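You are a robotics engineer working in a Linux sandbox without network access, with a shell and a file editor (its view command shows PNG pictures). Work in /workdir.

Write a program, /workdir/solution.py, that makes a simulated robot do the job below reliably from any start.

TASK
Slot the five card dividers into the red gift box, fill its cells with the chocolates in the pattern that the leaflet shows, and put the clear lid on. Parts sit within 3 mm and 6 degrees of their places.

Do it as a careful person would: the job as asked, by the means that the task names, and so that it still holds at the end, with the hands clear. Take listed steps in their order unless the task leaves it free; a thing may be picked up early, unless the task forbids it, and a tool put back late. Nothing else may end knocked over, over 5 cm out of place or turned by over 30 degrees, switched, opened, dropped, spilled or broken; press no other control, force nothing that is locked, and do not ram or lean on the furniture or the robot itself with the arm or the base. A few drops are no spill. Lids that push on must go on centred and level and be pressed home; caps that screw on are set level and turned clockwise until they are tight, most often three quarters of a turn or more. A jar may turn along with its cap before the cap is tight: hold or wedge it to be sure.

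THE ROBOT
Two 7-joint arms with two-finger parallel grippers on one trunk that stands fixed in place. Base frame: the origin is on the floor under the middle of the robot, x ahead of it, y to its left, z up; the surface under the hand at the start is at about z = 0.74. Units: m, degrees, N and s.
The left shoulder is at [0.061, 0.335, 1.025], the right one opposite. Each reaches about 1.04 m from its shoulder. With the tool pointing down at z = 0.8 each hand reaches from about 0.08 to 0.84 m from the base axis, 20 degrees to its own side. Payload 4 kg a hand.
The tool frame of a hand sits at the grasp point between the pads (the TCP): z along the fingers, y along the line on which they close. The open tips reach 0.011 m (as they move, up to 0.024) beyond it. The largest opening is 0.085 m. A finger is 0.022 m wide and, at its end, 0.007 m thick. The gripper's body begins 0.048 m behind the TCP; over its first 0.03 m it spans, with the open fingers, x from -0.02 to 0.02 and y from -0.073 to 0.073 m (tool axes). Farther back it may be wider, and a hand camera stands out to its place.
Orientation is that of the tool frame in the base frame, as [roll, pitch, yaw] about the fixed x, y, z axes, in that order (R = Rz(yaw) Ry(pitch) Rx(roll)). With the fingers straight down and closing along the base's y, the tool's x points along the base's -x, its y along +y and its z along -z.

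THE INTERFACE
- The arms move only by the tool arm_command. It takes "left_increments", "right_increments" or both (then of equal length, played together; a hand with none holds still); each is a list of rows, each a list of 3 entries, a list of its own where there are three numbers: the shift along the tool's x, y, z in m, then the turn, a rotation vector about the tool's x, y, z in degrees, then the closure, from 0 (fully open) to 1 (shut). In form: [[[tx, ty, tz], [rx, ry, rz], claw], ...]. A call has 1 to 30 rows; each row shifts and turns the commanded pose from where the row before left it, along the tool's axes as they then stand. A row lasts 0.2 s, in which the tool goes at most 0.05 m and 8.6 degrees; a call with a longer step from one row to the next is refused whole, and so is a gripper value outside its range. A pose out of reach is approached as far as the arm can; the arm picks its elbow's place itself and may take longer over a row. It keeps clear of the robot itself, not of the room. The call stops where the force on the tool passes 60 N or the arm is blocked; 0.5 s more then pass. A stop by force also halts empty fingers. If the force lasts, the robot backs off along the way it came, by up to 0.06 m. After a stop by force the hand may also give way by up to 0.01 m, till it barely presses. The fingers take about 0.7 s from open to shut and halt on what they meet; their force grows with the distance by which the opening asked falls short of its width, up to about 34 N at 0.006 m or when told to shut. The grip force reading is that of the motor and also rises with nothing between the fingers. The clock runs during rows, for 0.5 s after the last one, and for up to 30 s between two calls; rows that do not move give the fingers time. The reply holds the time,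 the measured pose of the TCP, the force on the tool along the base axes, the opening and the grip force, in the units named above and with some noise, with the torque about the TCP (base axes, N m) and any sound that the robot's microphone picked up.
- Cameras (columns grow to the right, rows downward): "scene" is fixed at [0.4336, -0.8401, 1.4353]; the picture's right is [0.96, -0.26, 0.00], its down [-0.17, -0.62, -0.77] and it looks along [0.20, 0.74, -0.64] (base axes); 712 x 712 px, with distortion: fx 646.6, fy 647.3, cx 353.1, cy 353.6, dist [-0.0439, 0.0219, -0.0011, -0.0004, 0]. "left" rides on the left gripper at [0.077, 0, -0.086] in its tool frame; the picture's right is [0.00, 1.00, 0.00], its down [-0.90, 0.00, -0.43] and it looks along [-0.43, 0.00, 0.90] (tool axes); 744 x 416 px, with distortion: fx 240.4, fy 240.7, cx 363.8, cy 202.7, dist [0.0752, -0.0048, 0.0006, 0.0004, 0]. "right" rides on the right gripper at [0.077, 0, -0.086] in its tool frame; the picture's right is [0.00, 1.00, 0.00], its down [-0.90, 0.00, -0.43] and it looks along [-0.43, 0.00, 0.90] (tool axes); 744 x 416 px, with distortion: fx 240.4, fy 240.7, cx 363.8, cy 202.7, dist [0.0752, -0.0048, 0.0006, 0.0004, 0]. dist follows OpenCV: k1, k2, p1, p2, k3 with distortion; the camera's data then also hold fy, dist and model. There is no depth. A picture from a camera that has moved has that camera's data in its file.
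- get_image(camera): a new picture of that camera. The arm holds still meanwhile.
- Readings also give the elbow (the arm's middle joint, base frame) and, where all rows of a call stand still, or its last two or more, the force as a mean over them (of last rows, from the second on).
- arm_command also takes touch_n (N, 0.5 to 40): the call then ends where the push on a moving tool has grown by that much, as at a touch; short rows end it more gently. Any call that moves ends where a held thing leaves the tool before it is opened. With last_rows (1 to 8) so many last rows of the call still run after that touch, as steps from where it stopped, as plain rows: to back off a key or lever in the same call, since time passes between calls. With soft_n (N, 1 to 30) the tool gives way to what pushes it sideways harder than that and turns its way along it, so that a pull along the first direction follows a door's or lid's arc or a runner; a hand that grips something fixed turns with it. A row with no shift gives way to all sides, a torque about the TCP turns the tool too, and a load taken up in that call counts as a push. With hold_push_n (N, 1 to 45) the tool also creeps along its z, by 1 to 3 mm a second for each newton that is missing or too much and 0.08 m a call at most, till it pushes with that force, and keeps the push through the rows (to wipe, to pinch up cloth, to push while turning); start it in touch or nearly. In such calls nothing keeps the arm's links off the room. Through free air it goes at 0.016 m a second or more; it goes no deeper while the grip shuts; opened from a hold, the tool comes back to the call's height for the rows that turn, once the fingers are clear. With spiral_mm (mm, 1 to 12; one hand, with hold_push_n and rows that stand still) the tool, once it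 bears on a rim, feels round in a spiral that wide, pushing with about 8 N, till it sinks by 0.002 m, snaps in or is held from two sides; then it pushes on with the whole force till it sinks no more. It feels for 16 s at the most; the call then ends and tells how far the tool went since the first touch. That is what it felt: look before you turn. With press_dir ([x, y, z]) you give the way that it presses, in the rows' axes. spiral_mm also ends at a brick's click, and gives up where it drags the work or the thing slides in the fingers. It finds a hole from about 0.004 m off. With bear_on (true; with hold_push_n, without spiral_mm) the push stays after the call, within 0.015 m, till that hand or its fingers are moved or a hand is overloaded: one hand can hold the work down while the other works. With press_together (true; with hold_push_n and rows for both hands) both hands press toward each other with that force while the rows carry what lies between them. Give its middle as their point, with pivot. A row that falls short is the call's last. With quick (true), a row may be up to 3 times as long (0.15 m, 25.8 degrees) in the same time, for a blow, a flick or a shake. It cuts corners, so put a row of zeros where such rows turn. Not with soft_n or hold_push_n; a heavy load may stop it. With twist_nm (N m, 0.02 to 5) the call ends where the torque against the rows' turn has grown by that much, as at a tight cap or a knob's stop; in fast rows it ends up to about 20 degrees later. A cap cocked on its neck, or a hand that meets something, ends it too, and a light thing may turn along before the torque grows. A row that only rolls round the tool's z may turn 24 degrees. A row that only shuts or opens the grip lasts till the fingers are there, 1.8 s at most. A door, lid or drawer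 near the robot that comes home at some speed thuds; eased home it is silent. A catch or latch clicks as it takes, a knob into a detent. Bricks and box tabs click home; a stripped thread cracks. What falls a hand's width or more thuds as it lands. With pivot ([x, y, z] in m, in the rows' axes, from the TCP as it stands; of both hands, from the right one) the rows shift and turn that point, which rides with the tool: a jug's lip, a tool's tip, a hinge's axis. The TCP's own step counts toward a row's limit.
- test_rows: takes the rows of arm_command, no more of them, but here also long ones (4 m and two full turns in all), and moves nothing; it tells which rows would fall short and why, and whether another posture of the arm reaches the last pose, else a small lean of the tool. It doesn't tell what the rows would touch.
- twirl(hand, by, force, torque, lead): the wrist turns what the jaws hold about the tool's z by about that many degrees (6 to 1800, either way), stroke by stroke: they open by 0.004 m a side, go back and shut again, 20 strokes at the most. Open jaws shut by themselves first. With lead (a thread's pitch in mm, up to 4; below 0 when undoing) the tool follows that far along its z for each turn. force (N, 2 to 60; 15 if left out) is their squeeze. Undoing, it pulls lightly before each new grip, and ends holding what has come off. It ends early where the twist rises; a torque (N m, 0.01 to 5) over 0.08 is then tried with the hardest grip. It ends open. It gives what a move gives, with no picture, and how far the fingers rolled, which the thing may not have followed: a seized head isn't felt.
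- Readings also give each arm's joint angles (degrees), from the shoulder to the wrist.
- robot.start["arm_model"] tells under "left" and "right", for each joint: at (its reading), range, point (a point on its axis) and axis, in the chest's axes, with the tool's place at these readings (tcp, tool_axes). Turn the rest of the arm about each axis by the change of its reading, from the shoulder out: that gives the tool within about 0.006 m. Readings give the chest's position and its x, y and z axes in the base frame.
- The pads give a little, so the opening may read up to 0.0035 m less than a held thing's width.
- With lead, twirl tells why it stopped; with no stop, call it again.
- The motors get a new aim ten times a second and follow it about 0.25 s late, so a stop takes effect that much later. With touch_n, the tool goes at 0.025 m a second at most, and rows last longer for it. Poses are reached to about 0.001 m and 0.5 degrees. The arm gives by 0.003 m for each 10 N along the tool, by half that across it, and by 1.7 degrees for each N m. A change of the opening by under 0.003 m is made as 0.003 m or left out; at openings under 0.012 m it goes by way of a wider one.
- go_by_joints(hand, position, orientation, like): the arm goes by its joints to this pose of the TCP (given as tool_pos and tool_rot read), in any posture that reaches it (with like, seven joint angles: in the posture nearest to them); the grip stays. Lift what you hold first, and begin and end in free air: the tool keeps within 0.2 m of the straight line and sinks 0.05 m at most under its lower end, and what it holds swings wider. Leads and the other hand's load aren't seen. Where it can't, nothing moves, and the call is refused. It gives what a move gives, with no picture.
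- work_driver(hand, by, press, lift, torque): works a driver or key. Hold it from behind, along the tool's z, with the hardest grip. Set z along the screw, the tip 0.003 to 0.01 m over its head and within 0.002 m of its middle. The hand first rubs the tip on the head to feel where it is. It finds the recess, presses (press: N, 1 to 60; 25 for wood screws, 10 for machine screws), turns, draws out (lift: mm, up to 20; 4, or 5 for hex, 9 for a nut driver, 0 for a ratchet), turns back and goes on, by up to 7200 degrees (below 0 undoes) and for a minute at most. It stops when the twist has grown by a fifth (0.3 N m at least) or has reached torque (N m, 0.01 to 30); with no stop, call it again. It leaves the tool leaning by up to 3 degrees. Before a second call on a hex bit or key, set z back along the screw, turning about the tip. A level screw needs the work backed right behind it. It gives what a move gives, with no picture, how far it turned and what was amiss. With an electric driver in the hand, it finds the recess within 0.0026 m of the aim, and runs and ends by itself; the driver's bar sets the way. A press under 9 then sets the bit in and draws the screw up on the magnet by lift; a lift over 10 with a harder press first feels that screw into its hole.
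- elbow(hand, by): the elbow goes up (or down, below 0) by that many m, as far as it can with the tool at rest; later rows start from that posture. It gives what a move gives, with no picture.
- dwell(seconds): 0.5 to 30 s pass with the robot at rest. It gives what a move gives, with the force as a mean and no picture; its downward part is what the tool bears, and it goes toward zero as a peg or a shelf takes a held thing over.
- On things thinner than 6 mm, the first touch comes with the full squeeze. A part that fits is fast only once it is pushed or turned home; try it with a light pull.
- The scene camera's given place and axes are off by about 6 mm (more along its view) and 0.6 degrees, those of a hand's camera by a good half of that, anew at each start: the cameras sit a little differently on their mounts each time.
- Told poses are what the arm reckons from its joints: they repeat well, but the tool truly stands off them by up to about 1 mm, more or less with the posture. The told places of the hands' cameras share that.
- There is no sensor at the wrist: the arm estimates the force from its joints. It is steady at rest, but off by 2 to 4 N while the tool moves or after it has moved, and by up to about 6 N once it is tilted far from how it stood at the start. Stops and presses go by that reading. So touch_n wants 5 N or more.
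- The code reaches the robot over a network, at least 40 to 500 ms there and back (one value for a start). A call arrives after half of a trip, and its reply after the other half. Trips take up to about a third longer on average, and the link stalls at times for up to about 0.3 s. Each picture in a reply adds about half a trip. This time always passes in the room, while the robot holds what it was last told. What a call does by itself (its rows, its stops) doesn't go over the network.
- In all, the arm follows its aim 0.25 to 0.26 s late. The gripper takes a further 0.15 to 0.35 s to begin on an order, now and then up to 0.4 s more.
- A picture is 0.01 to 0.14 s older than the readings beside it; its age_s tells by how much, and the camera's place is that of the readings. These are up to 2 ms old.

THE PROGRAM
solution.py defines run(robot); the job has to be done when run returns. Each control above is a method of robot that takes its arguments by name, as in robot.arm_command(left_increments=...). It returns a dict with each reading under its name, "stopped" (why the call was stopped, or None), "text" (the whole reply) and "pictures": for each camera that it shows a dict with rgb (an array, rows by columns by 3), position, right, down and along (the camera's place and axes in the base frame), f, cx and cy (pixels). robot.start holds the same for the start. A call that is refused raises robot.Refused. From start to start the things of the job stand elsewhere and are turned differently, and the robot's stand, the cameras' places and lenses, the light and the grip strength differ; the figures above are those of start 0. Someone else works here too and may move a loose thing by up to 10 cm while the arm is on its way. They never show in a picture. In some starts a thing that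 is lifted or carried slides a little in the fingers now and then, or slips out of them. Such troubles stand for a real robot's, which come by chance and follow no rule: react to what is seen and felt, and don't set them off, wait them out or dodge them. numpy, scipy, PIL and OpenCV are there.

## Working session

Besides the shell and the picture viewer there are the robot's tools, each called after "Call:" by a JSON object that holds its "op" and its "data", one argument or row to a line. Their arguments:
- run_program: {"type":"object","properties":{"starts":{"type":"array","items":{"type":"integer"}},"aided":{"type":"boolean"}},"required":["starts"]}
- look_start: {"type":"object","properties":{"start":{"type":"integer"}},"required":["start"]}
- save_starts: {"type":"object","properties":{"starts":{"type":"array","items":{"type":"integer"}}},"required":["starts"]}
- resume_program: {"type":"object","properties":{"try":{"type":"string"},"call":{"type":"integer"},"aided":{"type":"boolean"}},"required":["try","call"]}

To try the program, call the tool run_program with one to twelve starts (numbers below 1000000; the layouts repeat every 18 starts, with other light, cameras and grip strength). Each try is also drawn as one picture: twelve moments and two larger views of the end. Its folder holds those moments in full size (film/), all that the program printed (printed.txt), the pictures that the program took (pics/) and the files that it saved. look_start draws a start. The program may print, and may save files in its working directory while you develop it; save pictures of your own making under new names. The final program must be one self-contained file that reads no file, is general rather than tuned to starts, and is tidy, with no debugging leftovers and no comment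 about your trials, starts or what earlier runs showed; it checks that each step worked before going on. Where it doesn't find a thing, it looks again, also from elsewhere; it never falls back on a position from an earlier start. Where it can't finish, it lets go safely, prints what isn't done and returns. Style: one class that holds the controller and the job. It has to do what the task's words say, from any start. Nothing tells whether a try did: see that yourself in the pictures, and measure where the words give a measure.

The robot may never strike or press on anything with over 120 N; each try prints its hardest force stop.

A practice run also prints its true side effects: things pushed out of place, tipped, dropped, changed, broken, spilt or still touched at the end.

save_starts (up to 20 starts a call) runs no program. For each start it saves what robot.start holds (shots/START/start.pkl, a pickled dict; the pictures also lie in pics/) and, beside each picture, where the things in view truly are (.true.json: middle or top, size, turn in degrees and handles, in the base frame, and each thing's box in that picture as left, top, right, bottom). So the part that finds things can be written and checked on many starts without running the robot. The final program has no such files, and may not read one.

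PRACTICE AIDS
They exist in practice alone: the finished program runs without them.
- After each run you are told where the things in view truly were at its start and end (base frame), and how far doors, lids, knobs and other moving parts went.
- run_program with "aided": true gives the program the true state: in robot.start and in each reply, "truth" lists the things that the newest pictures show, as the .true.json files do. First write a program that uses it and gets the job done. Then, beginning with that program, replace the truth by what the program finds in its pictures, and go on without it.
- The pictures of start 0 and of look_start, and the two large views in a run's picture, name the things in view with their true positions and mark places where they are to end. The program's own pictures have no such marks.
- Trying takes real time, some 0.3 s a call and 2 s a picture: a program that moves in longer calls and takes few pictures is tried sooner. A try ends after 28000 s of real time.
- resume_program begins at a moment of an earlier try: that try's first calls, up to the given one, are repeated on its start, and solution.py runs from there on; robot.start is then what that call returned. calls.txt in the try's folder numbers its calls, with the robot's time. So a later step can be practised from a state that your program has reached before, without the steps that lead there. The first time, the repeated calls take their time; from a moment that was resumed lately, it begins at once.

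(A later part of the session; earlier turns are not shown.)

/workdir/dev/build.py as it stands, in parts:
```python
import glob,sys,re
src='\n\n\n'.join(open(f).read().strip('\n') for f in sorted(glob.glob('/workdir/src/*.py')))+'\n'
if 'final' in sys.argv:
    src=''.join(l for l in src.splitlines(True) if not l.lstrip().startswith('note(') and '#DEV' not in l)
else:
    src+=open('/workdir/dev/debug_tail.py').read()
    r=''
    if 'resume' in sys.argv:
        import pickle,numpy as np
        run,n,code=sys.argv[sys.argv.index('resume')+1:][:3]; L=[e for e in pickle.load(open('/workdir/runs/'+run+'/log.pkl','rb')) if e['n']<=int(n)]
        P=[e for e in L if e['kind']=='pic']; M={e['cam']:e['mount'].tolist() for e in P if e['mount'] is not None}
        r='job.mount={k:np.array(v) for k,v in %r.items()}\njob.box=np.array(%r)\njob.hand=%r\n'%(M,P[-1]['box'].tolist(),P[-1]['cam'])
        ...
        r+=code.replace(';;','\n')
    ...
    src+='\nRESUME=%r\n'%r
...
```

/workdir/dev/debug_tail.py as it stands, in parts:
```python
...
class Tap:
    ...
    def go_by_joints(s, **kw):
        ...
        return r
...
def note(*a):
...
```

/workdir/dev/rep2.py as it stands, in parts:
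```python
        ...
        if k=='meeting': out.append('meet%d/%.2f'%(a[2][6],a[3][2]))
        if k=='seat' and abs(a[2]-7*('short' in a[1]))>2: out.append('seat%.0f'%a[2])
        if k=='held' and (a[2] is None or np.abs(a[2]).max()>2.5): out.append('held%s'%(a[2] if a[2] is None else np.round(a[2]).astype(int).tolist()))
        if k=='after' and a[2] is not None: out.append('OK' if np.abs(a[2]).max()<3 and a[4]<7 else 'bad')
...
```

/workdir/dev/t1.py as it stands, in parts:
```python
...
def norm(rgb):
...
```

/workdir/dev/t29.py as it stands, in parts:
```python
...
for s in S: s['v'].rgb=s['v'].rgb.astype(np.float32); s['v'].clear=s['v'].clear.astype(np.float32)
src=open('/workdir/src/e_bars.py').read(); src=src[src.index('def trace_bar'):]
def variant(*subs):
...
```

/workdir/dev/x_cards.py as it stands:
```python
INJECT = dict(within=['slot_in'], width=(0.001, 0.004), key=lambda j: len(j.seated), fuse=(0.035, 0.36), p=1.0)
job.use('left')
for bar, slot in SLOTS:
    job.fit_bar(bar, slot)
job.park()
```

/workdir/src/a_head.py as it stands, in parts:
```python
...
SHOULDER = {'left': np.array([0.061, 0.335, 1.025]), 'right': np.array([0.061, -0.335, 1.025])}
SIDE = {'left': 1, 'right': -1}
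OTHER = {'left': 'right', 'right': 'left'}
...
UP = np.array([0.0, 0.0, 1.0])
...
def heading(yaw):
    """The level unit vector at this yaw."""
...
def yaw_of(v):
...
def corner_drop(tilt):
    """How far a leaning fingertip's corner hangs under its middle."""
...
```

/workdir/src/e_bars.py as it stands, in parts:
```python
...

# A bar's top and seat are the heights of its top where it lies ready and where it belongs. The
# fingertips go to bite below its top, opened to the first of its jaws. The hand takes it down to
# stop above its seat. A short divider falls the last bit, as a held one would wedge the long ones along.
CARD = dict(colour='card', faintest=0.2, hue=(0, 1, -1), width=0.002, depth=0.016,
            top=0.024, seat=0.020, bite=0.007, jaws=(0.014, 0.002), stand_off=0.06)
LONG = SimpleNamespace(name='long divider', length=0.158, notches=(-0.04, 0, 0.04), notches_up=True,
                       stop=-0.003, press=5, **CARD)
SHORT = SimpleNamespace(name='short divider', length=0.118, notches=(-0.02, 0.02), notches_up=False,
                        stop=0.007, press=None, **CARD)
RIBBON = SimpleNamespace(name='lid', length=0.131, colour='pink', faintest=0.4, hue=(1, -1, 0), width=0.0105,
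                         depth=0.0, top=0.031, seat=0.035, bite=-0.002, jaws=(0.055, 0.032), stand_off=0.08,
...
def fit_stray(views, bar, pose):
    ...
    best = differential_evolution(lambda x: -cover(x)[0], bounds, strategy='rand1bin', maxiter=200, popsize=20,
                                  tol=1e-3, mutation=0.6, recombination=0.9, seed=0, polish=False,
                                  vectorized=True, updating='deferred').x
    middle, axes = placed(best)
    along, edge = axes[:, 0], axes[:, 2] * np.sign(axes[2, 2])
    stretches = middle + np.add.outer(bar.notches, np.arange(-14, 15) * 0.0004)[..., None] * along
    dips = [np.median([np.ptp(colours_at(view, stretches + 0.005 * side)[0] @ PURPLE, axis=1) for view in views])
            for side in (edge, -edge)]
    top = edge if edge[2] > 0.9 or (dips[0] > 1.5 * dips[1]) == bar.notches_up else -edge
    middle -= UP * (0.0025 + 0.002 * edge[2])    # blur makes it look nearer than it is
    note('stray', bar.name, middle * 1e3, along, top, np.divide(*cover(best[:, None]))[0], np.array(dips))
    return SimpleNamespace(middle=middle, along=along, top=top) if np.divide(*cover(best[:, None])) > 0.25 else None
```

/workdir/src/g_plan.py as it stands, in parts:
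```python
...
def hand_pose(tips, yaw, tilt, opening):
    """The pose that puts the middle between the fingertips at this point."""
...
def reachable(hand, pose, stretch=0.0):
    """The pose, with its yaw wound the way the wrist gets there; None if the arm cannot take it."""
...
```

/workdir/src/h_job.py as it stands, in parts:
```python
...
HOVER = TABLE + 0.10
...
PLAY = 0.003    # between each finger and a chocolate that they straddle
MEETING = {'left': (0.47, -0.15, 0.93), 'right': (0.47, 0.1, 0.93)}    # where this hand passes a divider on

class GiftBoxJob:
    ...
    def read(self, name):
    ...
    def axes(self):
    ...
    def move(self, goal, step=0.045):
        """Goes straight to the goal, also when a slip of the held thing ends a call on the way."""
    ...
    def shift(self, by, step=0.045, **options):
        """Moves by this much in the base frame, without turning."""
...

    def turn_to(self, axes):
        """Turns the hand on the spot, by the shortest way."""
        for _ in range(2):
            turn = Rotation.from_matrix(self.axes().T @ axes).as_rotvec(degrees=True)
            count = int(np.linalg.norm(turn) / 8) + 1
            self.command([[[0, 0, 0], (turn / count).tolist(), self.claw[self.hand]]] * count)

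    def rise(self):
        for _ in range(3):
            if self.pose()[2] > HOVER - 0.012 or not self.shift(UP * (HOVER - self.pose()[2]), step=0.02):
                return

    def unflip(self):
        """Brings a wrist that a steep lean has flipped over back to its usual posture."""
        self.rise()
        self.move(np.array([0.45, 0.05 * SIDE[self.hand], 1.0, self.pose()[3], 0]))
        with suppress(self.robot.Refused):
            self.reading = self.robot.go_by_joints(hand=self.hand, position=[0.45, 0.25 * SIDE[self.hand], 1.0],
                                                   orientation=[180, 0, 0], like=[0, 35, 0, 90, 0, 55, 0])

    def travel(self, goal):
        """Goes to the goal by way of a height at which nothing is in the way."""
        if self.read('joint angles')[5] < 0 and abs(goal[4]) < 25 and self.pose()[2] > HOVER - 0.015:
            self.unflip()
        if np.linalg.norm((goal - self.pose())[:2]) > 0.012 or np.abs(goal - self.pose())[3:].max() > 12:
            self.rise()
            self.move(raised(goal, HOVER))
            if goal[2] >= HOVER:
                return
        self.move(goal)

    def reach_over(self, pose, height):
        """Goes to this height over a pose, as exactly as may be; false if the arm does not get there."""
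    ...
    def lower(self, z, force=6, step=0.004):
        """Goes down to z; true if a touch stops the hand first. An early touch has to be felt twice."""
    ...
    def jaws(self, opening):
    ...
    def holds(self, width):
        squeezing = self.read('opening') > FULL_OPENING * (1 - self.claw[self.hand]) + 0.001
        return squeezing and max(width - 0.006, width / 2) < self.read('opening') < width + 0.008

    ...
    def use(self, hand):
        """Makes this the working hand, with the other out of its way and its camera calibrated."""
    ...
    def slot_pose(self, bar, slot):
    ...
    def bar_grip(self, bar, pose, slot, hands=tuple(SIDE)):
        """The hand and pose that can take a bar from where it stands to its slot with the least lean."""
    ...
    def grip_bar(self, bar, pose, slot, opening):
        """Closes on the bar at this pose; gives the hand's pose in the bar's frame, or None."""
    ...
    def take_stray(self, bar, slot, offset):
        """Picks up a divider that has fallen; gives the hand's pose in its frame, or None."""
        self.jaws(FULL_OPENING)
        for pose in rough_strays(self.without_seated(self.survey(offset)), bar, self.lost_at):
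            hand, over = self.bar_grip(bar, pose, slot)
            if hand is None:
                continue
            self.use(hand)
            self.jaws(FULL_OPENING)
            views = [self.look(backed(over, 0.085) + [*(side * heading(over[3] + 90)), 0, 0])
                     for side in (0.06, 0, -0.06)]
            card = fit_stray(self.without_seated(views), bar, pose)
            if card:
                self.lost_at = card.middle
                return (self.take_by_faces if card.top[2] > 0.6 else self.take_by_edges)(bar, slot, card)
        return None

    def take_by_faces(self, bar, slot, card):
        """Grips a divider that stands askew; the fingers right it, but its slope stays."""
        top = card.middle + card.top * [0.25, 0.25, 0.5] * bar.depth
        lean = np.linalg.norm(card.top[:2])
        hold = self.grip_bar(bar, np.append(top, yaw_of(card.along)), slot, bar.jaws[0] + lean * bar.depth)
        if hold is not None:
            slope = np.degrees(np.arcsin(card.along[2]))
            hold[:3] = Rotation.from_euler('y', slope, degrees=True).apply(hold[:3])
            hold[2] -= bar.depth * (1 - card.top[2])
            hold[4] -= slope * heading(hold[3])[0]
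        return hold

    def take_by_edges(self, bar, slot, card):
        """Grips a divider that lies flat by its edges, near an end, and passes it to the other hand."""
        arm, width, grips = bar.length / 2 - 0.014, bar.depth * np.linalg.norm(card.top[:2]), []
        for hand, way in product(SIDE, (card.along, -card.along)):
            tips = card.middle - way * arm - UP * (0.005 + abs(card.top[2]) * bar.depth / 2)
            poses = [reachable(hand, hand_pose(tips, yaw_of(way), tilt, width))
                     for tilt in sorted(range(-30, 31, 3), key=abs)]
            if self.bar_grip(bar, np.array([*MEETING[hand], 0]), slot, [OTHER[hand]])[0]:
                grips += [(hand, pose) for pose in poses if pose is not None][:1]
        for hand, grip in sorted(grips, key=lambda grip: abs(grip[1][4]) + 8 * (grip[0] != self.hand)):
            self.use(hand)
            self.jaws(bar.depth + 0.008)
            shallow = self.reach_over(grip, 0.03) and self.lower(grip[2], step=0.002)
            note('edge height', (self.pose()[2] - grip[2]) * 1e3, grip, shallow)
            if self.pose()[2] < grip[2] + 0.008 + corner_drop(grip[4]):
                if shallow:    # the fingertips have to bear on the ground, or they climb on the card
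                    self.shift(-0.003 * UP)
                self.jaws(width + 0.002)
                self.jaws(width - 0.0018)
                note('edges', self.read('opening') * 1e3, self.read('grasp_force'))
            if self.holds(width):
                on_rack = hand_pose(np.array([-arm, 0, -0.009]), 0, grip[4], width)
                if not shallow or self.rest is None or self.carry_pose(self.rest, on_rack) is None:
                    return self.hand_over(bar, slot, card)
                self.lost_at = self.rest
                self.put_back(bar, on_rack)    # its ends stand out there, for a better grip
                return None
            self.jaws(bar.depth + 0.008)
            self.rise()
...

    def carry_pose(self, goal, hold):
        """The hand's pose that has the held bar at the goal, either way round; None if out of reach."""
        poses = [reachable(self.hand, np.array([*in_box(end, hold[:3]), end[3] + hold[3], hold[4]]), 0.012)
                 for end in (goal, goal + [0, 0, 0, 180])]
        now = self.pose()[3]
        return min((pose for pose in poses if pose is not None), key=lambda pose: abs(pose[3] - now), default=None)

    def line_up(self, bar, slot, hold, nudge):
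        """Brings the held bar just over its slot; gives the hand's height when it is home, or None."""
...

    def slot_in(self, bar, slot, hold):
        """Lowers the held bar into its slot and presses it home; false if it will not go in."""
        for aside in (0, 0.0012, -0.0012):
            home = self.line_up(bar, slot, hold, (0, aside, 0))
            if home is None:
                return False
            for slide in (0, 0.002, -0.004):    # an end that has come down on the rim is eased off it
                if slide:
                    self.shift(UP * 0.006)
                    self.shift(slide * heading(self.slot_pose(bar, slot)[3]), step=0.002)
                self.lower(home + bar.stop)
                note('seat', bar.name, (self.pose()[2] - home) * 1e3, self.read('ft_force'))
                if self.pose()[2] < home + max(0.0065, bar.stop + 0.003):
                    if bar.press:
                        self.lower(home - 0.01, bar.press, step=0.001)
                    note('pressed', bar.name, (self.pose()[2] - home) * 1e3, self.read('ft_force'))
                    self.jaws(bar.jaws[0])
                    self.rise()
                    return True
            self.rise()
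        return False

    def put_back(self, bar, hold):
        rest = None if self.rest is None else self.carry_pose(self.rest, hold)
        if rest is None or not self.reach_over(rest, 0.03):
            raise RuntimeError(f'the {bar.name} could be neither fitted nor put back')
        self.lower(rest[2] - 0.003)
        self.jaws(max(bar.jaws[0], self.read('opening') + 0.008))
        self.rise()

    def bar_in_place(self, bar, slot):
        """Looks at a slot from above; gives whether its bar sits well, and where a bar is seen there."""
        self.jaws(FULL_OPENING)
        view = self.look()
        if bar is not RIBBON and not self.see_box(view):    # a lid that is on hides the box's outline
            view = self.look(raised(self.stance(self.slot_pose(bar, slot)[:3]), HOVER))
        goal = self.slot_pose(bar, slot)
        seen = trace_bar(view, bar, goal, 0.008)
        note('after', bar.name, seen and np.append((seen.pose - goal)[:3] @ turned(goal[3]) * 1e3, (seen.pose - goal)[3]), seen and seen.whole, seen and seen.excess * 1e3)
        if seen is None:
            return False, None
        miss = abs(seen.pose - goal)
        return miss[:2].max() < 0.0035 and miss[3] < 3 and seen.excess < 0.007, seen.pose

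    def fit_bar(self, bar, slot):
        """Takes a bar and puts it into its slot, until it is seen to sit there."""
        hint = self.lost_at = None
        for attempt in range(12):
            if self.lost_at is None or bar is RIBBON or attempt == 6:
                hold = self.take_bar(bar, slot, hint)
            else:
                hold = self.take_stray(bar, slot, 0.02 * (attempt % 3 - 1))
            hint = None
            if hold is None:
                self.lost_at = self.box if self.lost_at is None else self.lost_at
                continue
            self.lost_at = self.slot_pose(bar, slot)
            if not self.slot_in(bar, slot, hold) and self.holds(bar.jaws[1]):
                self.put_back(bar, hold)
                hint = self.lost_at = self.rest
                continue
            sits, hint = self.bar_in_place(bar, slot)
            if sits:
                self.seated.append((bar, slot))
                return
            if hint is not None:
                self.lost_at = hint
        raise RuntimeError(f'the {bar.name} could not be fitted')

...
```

View /workdir/v/a.jpg

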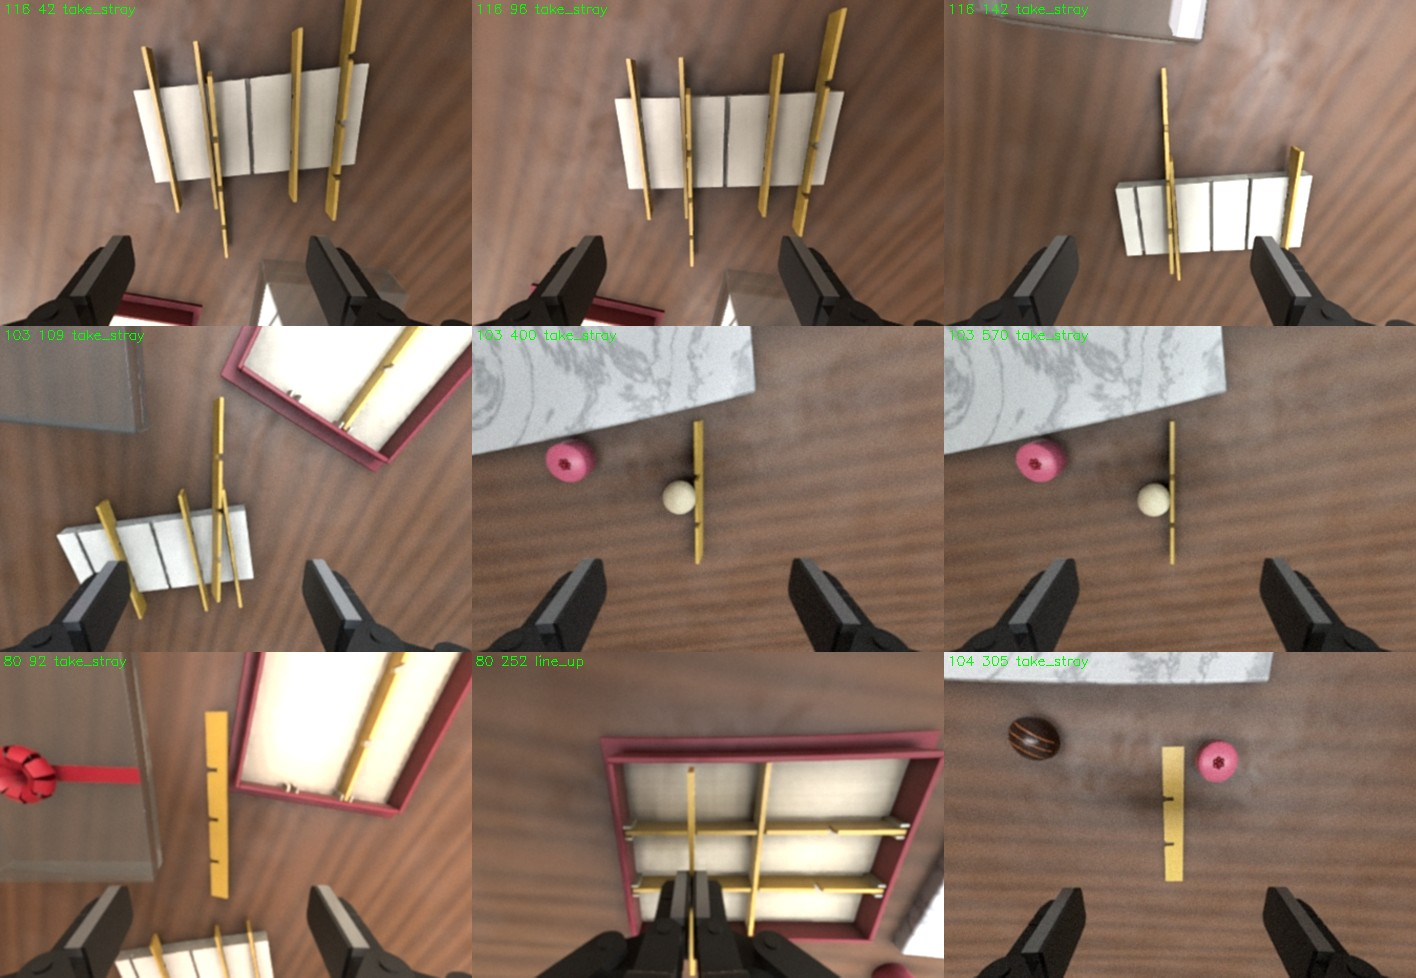

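```bash
cd /workdir; python - <<'EOF'
p='src/h_job.py'; s=open(p).read()
def between(a,b,new):
    global s
    i=s.index(a); j=s.index(b,i); s=s[:i]+new+s[j:]
between("MEETING = {","\n\n\nclass","MEETING = {'left': (0.6, -0.08, 0.93), 'right': (0.6, 0.08, 0.93)}    # where this hand passes a divider on")
between("    def turn_to(self","    def rise(self","")
between("    def unflip(self","    def travel(self",'''    def by_joints(self, place, orientation, like):
        """Goes to a pose in the posture nearest to these joint angles; false if the arm cannot."""
        with suppress(self.robot.Refused):
            self.reading = self.robot.go_by_joints(hand=self.hand, position=place, orientation=orientation, like=like)
            return not self.reading['stopped']
        return False

    def unflip(self):
        """Brings a wrist that is flipped over, high above the table, back to its usual posture."""
        self.by_joints([0.45, 0.25 * SIDE[self.hand], 1.0], [180, 0, 0], [0, 35, 0, 90, 0, 55, 0])

''')
s=s.replace('''self.pose()[2] > HOVER - 0.015:
            self.unflip()''','''self.pose()[2] > HOVER - 0.015:
            self.move(np.array([0.45, 0.05 * SIDE[self.hand], 1.0, self.pose()[3], 0]))
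            self.unflip()''')
s=s.replace("< self.read('opening') < width + 0.008","< self.read('opening') < min(width + 0.008, 1.9 * width)")
s=s.replace("(self.take_by_faces if card.top[2] > 0.6 else","(self.take_by_faces if abs(card.top[2]) > 0.6 else")
between("    def take_by_faces(self","    def carry_pose(self",'''    def take_by_faces(self, bar, slot, card):
        """Grips a divider that stands askew; the fingers right it, but its slope stays."""
        upper, slope = card.top * np.sign(card.top[2]), np.degrees(np.arcsin(card.along[2]))
        for along in np.array([0, 0.36, -0.36]) * bar.length:
            place = card.middle + along * card.along + upper * [0.25, 0.25, 0.5] * bar.depth
            opening = bar.jaws[0] + np.linalg.norm(upper[:2]) * bar.depth
            hold = self.grip_bar(bar, np.append(place, yaw_of(card.along)), slot, opening)
            if hold is None:
                continue
            if card.top[2] < 0:    # it is upside down, and is tipped over to be taken by its edges
                self.jaws(bar.jaws[0])
                self.shift(0.016 * self.axes()[:, 1], step=0.004, touch_n=6)
                return None
            hold[:3] = Rotation.from_euler('y', slope, degrees=True).apply(hold[:3])
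            hold += [along, 0, -bar.depth * (1 - upper[2]), 0, -slope * heading(hold[3])[0]]
            return hold
        return None

    def pinch(self, bar, grip, width):
        """Closes on the edges of a flat divider; true if the ground kept the fingertips from going round them."""
        self.jaws(bar.depth + 0.008)
        shallow = self.reach_over(grip, 0.03) and self.lower(grip[2], step=0.002)
        note('edge height', (self.pose()[2] - grip[2]) * 1e3, grip, shallow)
        if self.pose()[2] < grip[2] + 0.008 + corner_drop(grip[4]):
            if shallow:    # the fingertips have to bear on the ground, or they climb on the card
                self.shift(-0.003 * UP)
            self.jaws(width + 0.002)
            self.jaws(width - 0.0018)
            note('edges', self.read('opening') * 1e3, self.read('grasp_force'))
        if not self.holds(width):
            self.jaws(bar.depth + 0.008)
        return shallow

    def take_by_edges(self, bar, slot, card):
        """Grips a divider that lies flat by its edges, near an end, and passes it to the other hand."""
        arm, width, grips = bar.length / 2 - 0.014, bar.depth * np.linalg.norm(card.top[:2]), []
        for hand, way in product(SIDE, (card.along, -card.along)):
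            tips = card.middle - way * arm - UP * (0.005 + abs(card.top[2]) * bar.depth / 2)
            poses = [reachable(hand, hand_pose(tips, yaw_of(way), tilt, width))
                     for tilt in sorted(range(-30, 31, 3), key=abs)]
            if self.bar_grip(bar, np.array([*MEETING[hand], 50 * SIDE[hand]]), slot, [OTHER[hand]])[0]:
                grips += [(hand, pose) for pose in poses if pose is not None][:1]
        for hand, grip in sorted(grips, key=lambda grip: abs(grip[1][4]) + 8 * (grip[0] != self.hand)):
            self.use(hand)
            shallow = self.pinch(bar, grip, width)
            if not self.holds(width):
                continue
            on_rack = hand_pose(np.array([-arm - 0.012, 0, -0.009]), 0, grip[4], width)
            rest = self.carry_pose(self.rest, on_rack) if shallow and self.rest is not None else None
            if rest is not None:    # its end stands out over the rack, where the fingertips can go round it
                self.lost_at, side = self.rest, np.sign(card.top @ heading(grip[3] + 90))
                self.put_back(bar, on_rack)
                card = SimpleNamespace(middle=self.rest[:3] - 0.012 * heading(rest[3]) - 0.009 * UP,
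                                       along=heading(rest[3]), top=side * heading(rest[3] + 90))
                self.pinch(bar, rest - [0, 0, 0.005, 0, 0], bar.depth)
            return self.hand_over(bar, slot, card) if self.holds(width) else None
        return None

    def hand_over(self, bar, slot, card):
        """Holds the divider that is gripped by its edges out upright, and takes it with the other hand."""
        giver, pick, hold = self.hand, self.pose(), None
        middle, along, top = np.array([card.middle - pick[:3], card.along, card.top]) @ self.axes()
        bearing, roll = yaw_of(MEETING[giver] - SHOULDER[giver]), 90 * np.sign(top[1])
        self.travel(reachable(giver, np.array([0.45, 0.05 * SIDE[giver], 1.0, bearing - roll, 0])))
        posture = [-bearing * SIDE[giver], 59, 0, 119, 0, -88, -roll * SIDE[giver]]
        if self.by_joints(MEETING[giver], [roll, 0, bearing + roll], posture) and self.holds(bar.depth):
            place = self.read('tool_pos') + self.axes() @ middle + UP * bar.depth / 2
            pose, self.hand = np.append(place, yaw_of(self.axes() @ along)), OTHER[giver]
            note('meeting', pose, self.reading[giver + '_joint angles'], self.reading[giver + '_elbow'])
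            hold = self.grip_bar(bar, pose, slot, 0.03)
            self.hand = giver
            if hold is not None:
                self.jaws(0.035)
                self.shift(-0.04 * heading(bearing))
            self.hand = OTHER[giver]
            self.shift(0.25 * heading(90 * SIDE[self.hand]))
            self.hand = giver
        self.unflip()
        if hold is not None:
            self.use(OTHER[giver])
        elif self.holds(bar.depth) and self.reach_over(pick, 0.025):
            self.lower(pick[2])
            self.jaws(bar.depth + 0.008)
        return hold

''')
between("    def slot_in(self","    def put_back(self",'''    def slot_in(self, bar, slot, hold):
        """Lowers the held bar into its slot and lets it go there; false if it will not go in."""
        for aside in (0, 0.0012, -0.0012):
            home = self.line_up(bar, slot, hold, (0, aside, 0))
            if home is None:
                return False
            for slide in (0, 0.002, -0.004):    # an end that has come down on the rim is eased off it
                if slide:
                    self.shift(UP * 0.006)
                    self.shift(slide * heading(self.slot_pose(bar, slot)[3]), step=0.002)
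                self.lower(home + bar.stop)
                note('seat', bar.name, (self.pose()[2] - home) * 1e3, self.read('ft_force'))
                if self.pose()[2] < home + max(0.0065, bar.stop + 0.0015):
                    if bar is RIBBON:
                        self.lower(home - 0.01, 15, step=0.001)
                    self.jaws(bar.jaws[0])
                    return True
            self.rise()
        return False

    def press_home(self, bar, slot):
        """Pushes a divider down to its seat with shut fingers; false if it stays high."""
        yaw, tilt = self.pose()[3:]
        pose = hand_pose(self.slot_pose(bar, slot)[:3] + UP * (0.0015 + corner_drop(tilt)), yaw, tilt, 0)
        self.shift(UP * 0.022)
        self.jaws(0)
        if self.reach_over(pose, 0.022):
            self.lower(pose[2])
        note('pressed', bar.name, (self.pose()[2] - pose[2]) * 1e3, self.read('ft_force'))
        return self.pose()[2] < pose[2] + 0.002

''')
between("            if not self.slot_in(bar, slot, hold) and","            if sits:",'''            placed = self.slot_in(bar, slot, hold)
            if not placed and self.holds(bar.jaws[1]):
                self.put_back(bar, hold)
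                hint = self.lost_at = self.rest
                continue
            down = bar is RIBBON or placed and self.press_home(bar, slot)
            sits, hint = self.bar_in_place(bar, slot)
''')
s=s.replace("            if sits:\n                self.seated","            if sits and down:\n                self.seated")
s=s.replace('''        """Looks at a slot from above; gives whether its bar sits well, and where a bar is seen there."""
''','''        """Looks at a slot from above; gives whether its bar sits well, and where a bar is seen there."""
        self.rise()
''')
open(p,'w').write(s)
p='src/e_bars.py'; s=open(p).read()
between("# A bar's top and seat","SLOTS = ",'''# A bar's top and seat are the heights of its top where it lies ready and where it belongs. The
# fingertips go to bite below its top, opened to the first of its jaws. The hand takes it down to
# stop above its seat: a divider falls the last bit, as a held one would wedge the others askew.
CARD = dict(colour='card', faintest=0.2, hue=(0, 1, -1), width=0.002, depth=0.016,
            top=0.024, seat=0.020, bite=0.007, stop=0.007, jaws=(0.014, 0.002), stand_off=0.06)
LONG = SimpleNamespace(name='long divider', length=0.158, notches=(-0.04, 0, 0.04), notches_up=True, **CARD)
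SHORT = SimpleNamespace(name='short divider', length=0.118, notches=(-0.02, 0.02), notches_up=False, **CARD)
RIBBON = SimpleNamespace(name='lid', length=0.131, colour='pink', faintest=0.4, hue=(1, -1, 0), width=0.0105, depth=0,
                         top=0.031, seat=0.035, bite=-0.002, stop=-0.003, jaws=(0.055, 0.032), stand_off=0.08)
''')
s=s.replace("top = edge if edge[2] > 0.9 or (dips[0] > 1.5 * dips[1]) == bar.notches_up else -edge","top = edge if (dips[0] > dips[1] + 10) == bar.notches_up else -edge")
open(p,'w').write(s)
EOF
sed -n '/def fit_bar/,/could not be fitted/p' src/h_job.py; grep -h "^[0-9]* stray" runs/02[79]*/notes.txt runs/03*/notes.txt | python -c "
import sys,re,ast
for l in sys.stdin:
    a=[ast.literal_eval(x) for x in re.findall(r'\[[^\]]*\]',l)]
    if len(a)==4 and a[2][2]>0.9: print(l.split()[2][0]+':%d'%(a[3][0]-a[3][1]),end=' ')
"
```

```text
    def fit_bar(self, bar, slot):
        """Takes a bar and puts it into its slot, until it is seen to sit there."""
        hint = self.lost_at = None
        for attempt in range(12):
            if self.lost_at is None or bar is RIBBON or attempt == 6:
                hold = self.take_bar(bar, slot, hint)
            else:
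                hold = self.take_stray(bar, slot, 0.02 * (attempt % 3 - 1))
            hint = None
            if hold is None:
                self.lost_at = self.box if self.lost_at is None else self.lost_at
                continue
            self.lost_at = self.slot_pose(bar, slot)
            placed = self.slot_in(bar, slot, hold)
            if not placed and self.holds(bar.jaws[1]):
                self.put_back(bar, hold)
                hint = self.lost_at = self.rest
                continue
            down = bar is RIBBON or placed and self.press_home(bar, slot)
            sits, hint = self.bar_in_place(bar, slot)
            if sits and down:
                self.seated.append((bar, slot))
                return
            if hint is not None:
                self.lost_at = hint
        raise RuntimeError(f'the {bar.name} could not be fitted')
l:26 l:21 s:-3 s:-1 s:-2 s:-1 l:16 l:34 s:0 s:-4 s:-1 l:15 s:-4 s:-1 s:-6 s:-9 s:-5 s:-6 s:-7 s:-7 l:21 s:-2 l:32 l:52 s:-2 s:2 s:-1 s:-2 l:33 l:22 s:0 s:-3 s:0 s:-6 s:-9 s:0 l:31 s:-4 l:24 l:24 s:-5 s:0 s:3 l:27 l:18 l:44 l:24 s:29 s:29 s:28 s:25 s:28 s:32 s:17 s:-1 l:26 s:34 l:29 l:31 s:0 l:0 l:0 l:25 s:0 s:-37 l:18 l:20 l:24 l:19 s:-4 s:1 l:24 
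```

```bash
cd /workdir; python - <<'EOF'
p='src/h_job.py'; s=open(p).read()
s=s.replace('''        with suppress(self.robot.Refused):
            self.reading = self.robot.go_by_joints(hand=self.hand, position=place, orientation=orientation, like=like)
''','''        with suppress(self.robot.Refused):
            self.reading = self.robot.go_by_joints(hand=self.hand, position=list(place), like=np.float64(like).tolist(),
                                                   orientation=np.float64(orientation).tolist())
''')
s=s.replace('''        for attempt in range(12):
''','''        for attempt in range(12):
            self.rise()
''')
open(p,'w').write(s)
EOF
sed -i "s/        if k=='held' and/        if k=='pressed' and abs(a[2])>1: out.append('press%.0f'%a[2])\n        if k=='REFUSED': out.append('REFUSED '+a[1][:80])\n        if k=='held' and/; s/if k=='seat' and abs(a\[2\]-7\*('short' in a\[1\]))>2/if k=='seat' and abs(a[2]-7)>1.4/" dev/rep2.py;  python dev/build.py code dev/x_cards.py
```

```text
1667 lines
```

Call:
{"op": "run_program", "data": {
  "starts": [77,116,104,106],
  "aided": true
}}

```text
start 77: the program ran to its end; ended at 861 s after 570 calls; force stops 0; side effects: divider short is still touched; picture: runs/032_start77/film.png
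truly, at the start (base frame, m): red gift box middle [0.508, 0.084, 0.751], turned 135.0 degrees; long card divider middle [0.786, 0.298, 0.756], turned -57.0 degrees; long card divider middle [0.732, 0.264, 0.756], turned -57.0 degrees; short card divider middle [0.678, 0.229, 0.756], turned -57.0 degrees; short card divider middle [0.705, 0.247, 0.756], turned -57.0 degrees; short card divider middle [0.759, 0.281, 0.756], turned -57.0 degrees; dark chocolate middle [0.659, -0.17, 0.764], turned 141.0 degrees; dark chocolate middle [0.486, -0.199, 0.752], turned 105.0 degrees; dark chocolate middle [0.575, -0.177, 0.764], turned -92.0 degrees; dark chocolate middle [0.709, -0.447, 0.752], turned 5.0 degrees; raspberry chocolate middle [0.543, -0.308, 0.751], turned 64.0 degrees; raspberry chocolate middle [0.795, -0.436, 0.751], turned 159.0 degrees; raspberry chocolate middle [0.816, -0.163, 0.751], turned 112.0 degrees; raspberry chocolate middle [0.722, -0.349, 0.763], turned 108.0 degrees; white truffle middle [0.804, -0.292, 0.752], turned -124.0 degrees; white truffle middle [0.794, -0.384, 0.752], turned -146.0 degrees
truly, at the end (base frame, m): red gift box middle [0.508, 0.084, 0.751], turned 135.0 degrees; long card divider middle [0.522, 0.099, 0.752], turned -44.0 degrees; long card divider middle [0.494, 0.07, 0.752], turned -45.0 degrees; short card divider middle [0.48, 0.113, 0.783], turned -135.0 degrees; short card divider middle [0.508, 0.084, 0.752], turned -135.0 degrees; short card divider middle [0.508, 0.129, 0.769], turned -127.0 degrees; dark chocolate middle [0.659, -0.17, 0.764], turned 141.0 degrees; dark chocolate middle [0.486, -0.199, 0.752], turned 105.0 degrees; dark chocolate middle [0.575, -0.177, 0.764], turned -92.0 degrees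; dark chocolate middle [0.709, -0.447, 0.752], turned 5.0 degrees; raspberry chocolate middle [0.543, -0.308, 0.751], turned 64.0 degrees; raspberry chocolate middle [0.795, -0.436, 0.751], turned 159.0 degrees; raspberry chocolate middle [0.816, -0.163, 0.751], turned 112.0 degrees; raspberry chocolate middle [0.722, -0.349, 0.763], turned 108.0 degrees; white truffle middle [0.804, -0.292, 0.752], turned -124.0 degrees; white truffle middle [0.794, -0.384, 0.752], turned -146.0 degrees
FAILED RuntimeError('the short divider could be neither fitted nor put back')

start 116: the program ran to its end; ended at 528 s after 328 calls; force stops 0; side effects: none; picture: runs/032_start116/film.png
truly, at the start (base frame, m): red gift box middle [0.596, -0.077, 0.751], turned -86.0 degrees; long card divider middle [0.699, 0.245, 0.756], turned -66.0 degrees; long card divider middle [0.64, 0.219, 0.756], turned -66.0 degrees; short card divider middle [0.582, 0.193, 0.756], turned -66.0 degrees; short card divider middle [0.611, 0.206, 0.756], turned -66.0 degrees; short card divider middle [0.67, 0.232, 0.756], turned -66.0 degrees; dark chocolate middle [0.506, -0.391, 0.757], turned -149.0 degrees; dark chocolate middle [0.736, -0.42, 0.752], turned -72.0 degrees; dark chocolate middle [0.472, -0.124, 0.752], turned 51.0 degrees; dark chocolate middle [0.445, -0.39, 0.752], turned 104.0 degrees; raspberry chocolate middle [0.757, -0.357, 0.751], turned 10.0 degrees; raspberry chocolate middle [0.568, -0.466, 0.751], turned -83.0 degrees; raspberry chocolate middle [0.485, -0.212, 0.751], turned -159.0 degrees; raspberry chocolate middle [0.763, -0.119, 0.751], turned -141.0 degrees; white truffle middle [0.496, -0.442, 0.752], turned -64.0 degrees; white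 truffle middle [0.676, -0.283, 0.764], turned -37.0 degrees
truly, at the end (base frame, m): red gift box middle [0.595, -0.078, 0.751], turned -86.0 degrees; long card divider middle [0.575, -0.08, 0.752], turned -86.0 degrees; long card divider middle [0.615, -0.076, 0.752], turned -86.0 degrees; short card divider middle [0.595, -0.078, 0.752], turned 5.0 degrees; short card divider middle [0.598, -0.118, 0.752], turned 4.0 degrees; short card divider middle [0.593, -0.038, 0.752], turned 5.0 degrees; dark chocolate middle [0.506, -0.391, 0.757], turned -149.0 degrees; dark chocolate middle [0.736, -0.42, 0.752], turned -72.0 degrees; dark chocolate middle [0.472, -0.124, 0.752], turned 51.0 degrees; dark chocolate middle [0.445, -0.39, 0.752], turned 104.0 degrees; raspberry chocolate middle [0.757, -0.357, 0.751], turned 10.0 degrees; raspberry chocolate middle [0.568, -0.466, 0.751], turned -83.0 degrees; raspberry chocolate middle [0.485, -0.212, 0.751], turned -159.0 degrees; raspberry chocolate middle [0.763, -0.119, 0.751], turned -141.0 degrees; white truffle middle [0.496, -0.442, 0.752], turned -64.0 degrees; white truffle middle [0.676, -0.283, 0.764], turned -37.0 degrees

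start 104: the program ran to its end; ended at 521 s after 264 calls; force stops 0; side effects: none; picture: runs/032_start104/film.png
truly, at the start (base frame, m): red gift box middle [0.435, 0.194, 0.751], turned 109.0 degrees; long card divider middle [0.732, 0.301, 0.756], turned -74.0 degrees; long card divider middle [0.671, 0.284, 0.756], turned -74.0 degrees; short card divider middle [0.609, 0.266, 0.756], turned -74.0 degrees; short card divider middle [0.64, 0.275, 0.756], turned -74.0 degrees; short card divider middle [0.702, 0.292, 0.756], turned -74.0 degrees; dark chocolate middle [0.488, -0.195, 0.752], turned -128.0 degrees; dark chocolate middle [0.729, -0.191, 0.752], turned 91.0 degrees; dark chocolate middle [0.505, -0.026, 0.752], turned -37.0 degrees; dark chocolate middle [0.563, -0.376, 0.752], turned 7.0 degrees; raspberry chocolate middle [0.572, -0.018, 0.751], turned -56.0 degrees; raspberry chocolate middle [0.734, -0.359, 0.751], turned -123.0 degrees; raspberry chocolate middle [0.73, -0.093, 0.751], turned 177.0 degrees; raspberry chocolate middle [0.474, -0.321, 0.751], turned -115.0 degrees; white truffle middle [0.781, -0.31, 0.754], turned -118.0 degrees; white truffle middle [0.565, -0.262, 0.764], turned 109.0 degrees
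truly, at the end (base frame, m): red gift box middle [0.435, 0.194, 0.751], turned 108.0 degrees; long card divider middle [0.454, 0.2, 0.752], turned -72.0 degrees; long card divider middle [0.416, 0.187, 0.752], turned -72.0 degrees; short card divider middle [0.435, 0.194, 0.752], turned -161.0 degrees; short card divider middle [0.423, 0.232, 0.752], turned -162.0 degrees; short card divider middle [0.448, 0.155, 0.752], turned -161.0 degrees; dark chocolate middle [0.488, -0.195, 0.752], turned -128.0 degrees; dark chocolate middle [0.729, -0.191, 0.752], turned 91.0 degrees; dark chocolate middle [0.505, -0.026, 0.752], turned -37.0 degrees; dark chocolate middle [0.563, -0.376, 0.752], turned 7.0 degrees; raspberry chocolate middle [0.572, -0.018, 0.751], turned -56.0 degrees; raspberry chocolate middle [0.734, -0.359, 0.751], turned -123.0 degrees; raspberry chocolate middle [0.73, -0.093, 0.751], turned 177.0 degrees; raspberry chocolate middle [0.474, -0.321, 0.751], turned -115.0 degrees; white truffle middle [0.781, -0.31, 0.754], turned -118.0 degrees; white truffle middle [0.565, -0.262, 0.764], turned 109.0 degrees

start 106: the program ran to its end; ended at 720 s after 424 calls; force stops 0; side effects: none; picture: runs/032_start106/film.png
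truly, at the start (base frame, m): red gift box middle [0.552, 0.091, 0.751], turned -177.0 degrees; long card divider middle [0.591, 0.347, 0.756], turned -106.0 degrees; long card divider middle [0.529, 0.365, 0.756], turned -106.0 degrees; short card divider middle [0.467, 0.382, 0.756], turned -106.0 degrees; short card divider middle [0.498, 0.373, 0.756], turned -106.0 degrees; short card divider middle [0.56, 0.356, 0.756], turned -106.0 degrees; dark chocolate middle [0.486, 0.209, 0.752], turned 150.0 degrees; dark chocolate middle [0.747, 0.049, 0.752], turned -83.0 degrees; dark chocolate middle [0.74, -0.291, 0.752], turned -137.0 degrees; dark chocolate middle [0.535, -0.21, 0.764], turned 72.0 degrees; raspberry chocolate middle [0.768, -0.213, 0.751], turned 129.0 degrees; raspberry chocolate middle [0.568, -0.086, 0.763], turned -85.0 degrees; raspberry chocolate middle [0.678, 0.132, 0.751], turned 180.0 degrees; raspberry chocolate middle [0.477, -0.281, 0.751], turned -55.0 degrees; white truffle middle [0.598, -0.314, 0.752], turned -48.0 degrees; white truffle middle [0.577, -0.264, 0.752], turned -119.0 degrees
truly, at the end (base frame, m): red gift box middle [0.552, 0.091, 0.751], turned -178.0 degrees; long card divider middle [0.552, 0.07, 0.752], turned -178.0 degrees; long card divider middle [0.55, 0.111, 0.752], turned -178.0 degrees; short card divider middle [0.592, 0.092, 0.752], turned -88.0 degrees; short card divider middle [0.551, 0.091, 0.752], turned -88.0 degrees; short card divider middle [0.51, 0.089, 0.752], turned -88.0 degrees; dark chocolate middle [0.486, 0.209, 0.752], turned 150.0 degrees; dark chocolate middle [0.747, 0.049, 0.752], turned -83.0 degrees; dark chocolate middle [0.74, -0.291, 0.752], turned -137.0 degrees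; dark chocolate middle [0.535, -0.21, 0.764], turned 72.0 degrees; raspberry chocolate middle [0.768, -0.213, 0.751], turned 129.0 degrees; raspberry chocolate middle [0.568, -0.086, 0.763], turned -85.0 degrees; raspberry chocolate middle [0.678, 0.132, 0.751], turned 180.0 degrees; raspberry chocolate middle [0.477, -0.281, 0.751], turned -55.0 degrees; white truffle middle [0.598, -0.314, 0.752], turned -48.0 degrees; white truffle middle [0.577, -0.264, 0.752], turned -119.0 degrees
```

```bash
cd /workdir/dev; python rep2.py 032 | cut -c1-700; grep -h "meeting\|JOINTS" ../runs/032*/notes.txt | cut -c1-150 | head -20
```

```text
== 032_start104
B2 
24 DROP [42 l z8 tilt0 fit3 err[1,1,-1] dyaw0 f0.76 dips[37,15]] B2 OK B2 
80 DROP [99 l z22 tilt0 fit4 err[0,0,-1] dyaw0 f0.60 dips[39,16]] B2 OK B2 OK B2 OK B2 
181 DROP [198 s z15 tilt90 fit88 err[0,0,0] dyaw0 f0.95 dips[10,68]] eh4T E16 eh0 E16 meet89/1.24 B2 held[-2,-3,0,0] OK | tilts [0, 0, 1, 0, 0]
== 032_start106
B2 
23 SLIP [40 l z16 tilt0 fit3 err[0,-1,0] dyaw0 f0.50 dips[45,19]] B2 
49 DROP [66 l z8 tilt0 fit2 err[0,0,0] dyaw0 f0.72 dips[35,16]] B2 OK B2 
97 DROP [114 l z22 tilt0 fit1 err[1,0,0] dyaw0 f0.61 dips[42,21]] B2 OK B2 
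144 DROP [162 s z16 tilt0 fit3 err[1,1,0] dyaw0 f0.42 dips[8,7]] B2 OK B2 
197 DROP [216 s z19 tilt11 fit9 err[0,0,0] dyaw0 f0.83 dips[8,6]] B2 OK B0 B0 B0 B0 B0 [349 s z20 tilt12 fit11 err[0,0,0] dyaw0 f0.62 dips[8,10]] B2 
358 SLIP [376 s z20 tilt12 fit10 err[0,-2,0] dyaw0 f0.70 dips[7,9]] B2 
383 DROP [403 s z16 tilt8 fit7 err[0,-2,-1] dyaw0 f0.74 dips[9,8]] B2 OK | tilts [0, 0, 0, 0, 3]
== 032_start116
B2 
20 SLIP [40 l z16 tilt0 fit4 err[-1,-1,0] dyaw0 f0.63 dips[38,14]] B2 
49 DROP [69 l z19 tilt8 fit10 err[0,-1,1] dyaw0 f0.65 dips[44,10]] B2 OK B2 
111 DROP [129 l z21 tilt10 fit9 err[-1,-1,0] dyaw0 f0.67 dips[34,9]] B2 OK B2 
162 DROP [179 s z8 tilt0 fit4 err[-1,0,0] dyaw0 f0.84 dips[8,7]] B2 OK B2 
209 DROP [229 s z16 tilt0 fit5 err[-1,-1,2] dyaw0 f0.61 dips[9,7]] B2 OK B2 
258 DROP [278 s z14 tilt92 fit94 err[0,0,0] dyaw0 f0.95 dips[56,4]] eh-0 E16 meet-89/1.24 B3 OK | tilts [0, 0, 2, 0, 1]
== 032_start77
B2 
21 DROP [38 l z22 tilt0 fit24 err[-3,0,-3] dyaw0 f0.64 dips[29,8]] B5 B5 B4 [75 l z22 tilt0 fit10 err[-2,-2,-1] dyaw1 f0.85 dips[32,10]] B2 seat9 OK B2 
114 DROP [133 l z1 tilt90 fit96 err[-1,0,0] dyaw0 f0.93 dips[5,64]] eh6T E12 eh5T E12 [169 l z1 tilt90 fit96 err[-1,0,0] dyaw0 f0.94 dips[4,65]] eh5T E16 
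180 SLIP eh0 E16 meet-91/1.24 B2 OK B2 
240 DROP [258 s z1 tilt90 fit94 err[-2,1,1] dyaw0 f0.97 dips[68,3]] eh3 E16 meet-90/1.24 
270 SLIP B0 [300 s z1 tilt90 fit19 err[-52,-283,-6] dyaw-64 f-0.27 dips[3,26]] [312 s z1 tilt90 fit20 err[-87,-227,-6] dyaw-24 f-0.30 dips[14,10]] [324 s z1 tilt90 fit20 err[-87,-227,-6] dyaw-24 f-0.30 dips[17,10]] B2 OK B2 
359 DROP bad [376 s z1 tilt90 fit94 err[-2,-1,0] dyaw0 f0.92 dips[56,9]] eh5T E16 
385 SLIP eh1 E14 [416 s z1 tilt90 fit94 err[-2,-1,-1] dyaw0 f0.88 dips[53,10]] eh5T E16 
427 SLIP eh-0 E14 [456 s z1 tilt90 fit79 err[-2,0,3] dyaw0 f0.91 dips[5,58]] eh2 E16 [481 s z17 tilt88 fit90 err[-1,0,0] dyaw0 f0.81 dips[60,5]] eh-0 E16 meet-90/1.24 B2 held[20,22,0,-2] heldNone seat16 seat16 seat16 heldNone seat16 seat16 seat16 held[41,38,0,-3] held[-59,-63,0,4] held[37,36,0,-2] held[-36,-37,0,2] held[37,37,0,-2] held[-35,-38,0,3] held[21,21,0,-2] 
FAILED RuntimeError: the short divider could be neither fitted nor put back | tilts [0, 1, 1, 0, 1]
224 JOINTS None [37.4, 58.5, 1.1, 119.8, 0.8, -88.2, 89.0] 439.1
224 meeting [0.6, -0.1, 0.9, 52.5] [37.4, 58.5, 1.1, 119.8, 0.8, -88.2, 89.0] [0.3482, 0.1161, 1.2448]
233 JOINTS None [-1.6, 15.7, -16.6, 97.6, 4.8, 67.2, -16.1] 465.8
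288 JOINTS None [36.4, 58.6, -0.4, 119.6, 0.9, -88.3, -89.7] 458.1
288 meeting [0.6, -0.1, 0.9, -138.1] [36.4, 58.6, -0.4, 119.6, 0.9, -88.3, -89.7] [0.3519, 0.121, 1.2439]
297 JOINTS None [-2.9, 16.2, -19.0, 97.3, 5.9, 67.5, -17.7] 484.1
192 JOINTS None [37.9, 58.6, 2.0, 119.8, 0.9, -88.3, -91.5] 269.2
192 meeting [0.6, -0.1, 0.9, -127.7] [37.9, 58.6, 2.0, 119.8, 0.9, -88.3, -91.5] [0.347, 0.114, 1.2442]
200 JOINTS None [-1.4, 15.7, -16.4, 97.5, 4.7, 67.2, -16.1] 289.9
269 JOINTS None [37.5, 58.8, 0.8, 119.6, 0.3, -88.7, -90.7] 392.4
269 meeting [0.6, -0.1, 0.9, -126.3] [37.5, 58.8, 0.8, 119.6, 0.3, -88.7, -90.7] [0.349, 0.1149, 1.243]
279 JOINTS None [-0.5, 15.7, -15.2, 97.6, 4.2, 67.2, -16.0] 417.1
467 JOINTS stopped (left hand): the held thing left the tool; the commanded pose is now the measured one [9.8, 44.9, -64.0, 82.6, 44.7, 72.5, 52.5] 72
468 JOINTS None [-3.1, 16.1, -18.7, 97.5, 5.5, 67.3, -17.0] 728.6
492 JOINTS None [37.4, 58.7, 0.8, 119.6, 0.5, -88.4, -90.9] 774.4
492 meeting [0.6, -0.1, 0.9, -141.2] [37.4, 58.7, 0.8, 119.6, 0.5, -88.4, -90.9] [0.3489, 0.1161, 1.2441]
503 JOINTS None [-2.0, 15.9, -17.0, 97.5, 4.8, 67.3, -16.4] 797.8
```

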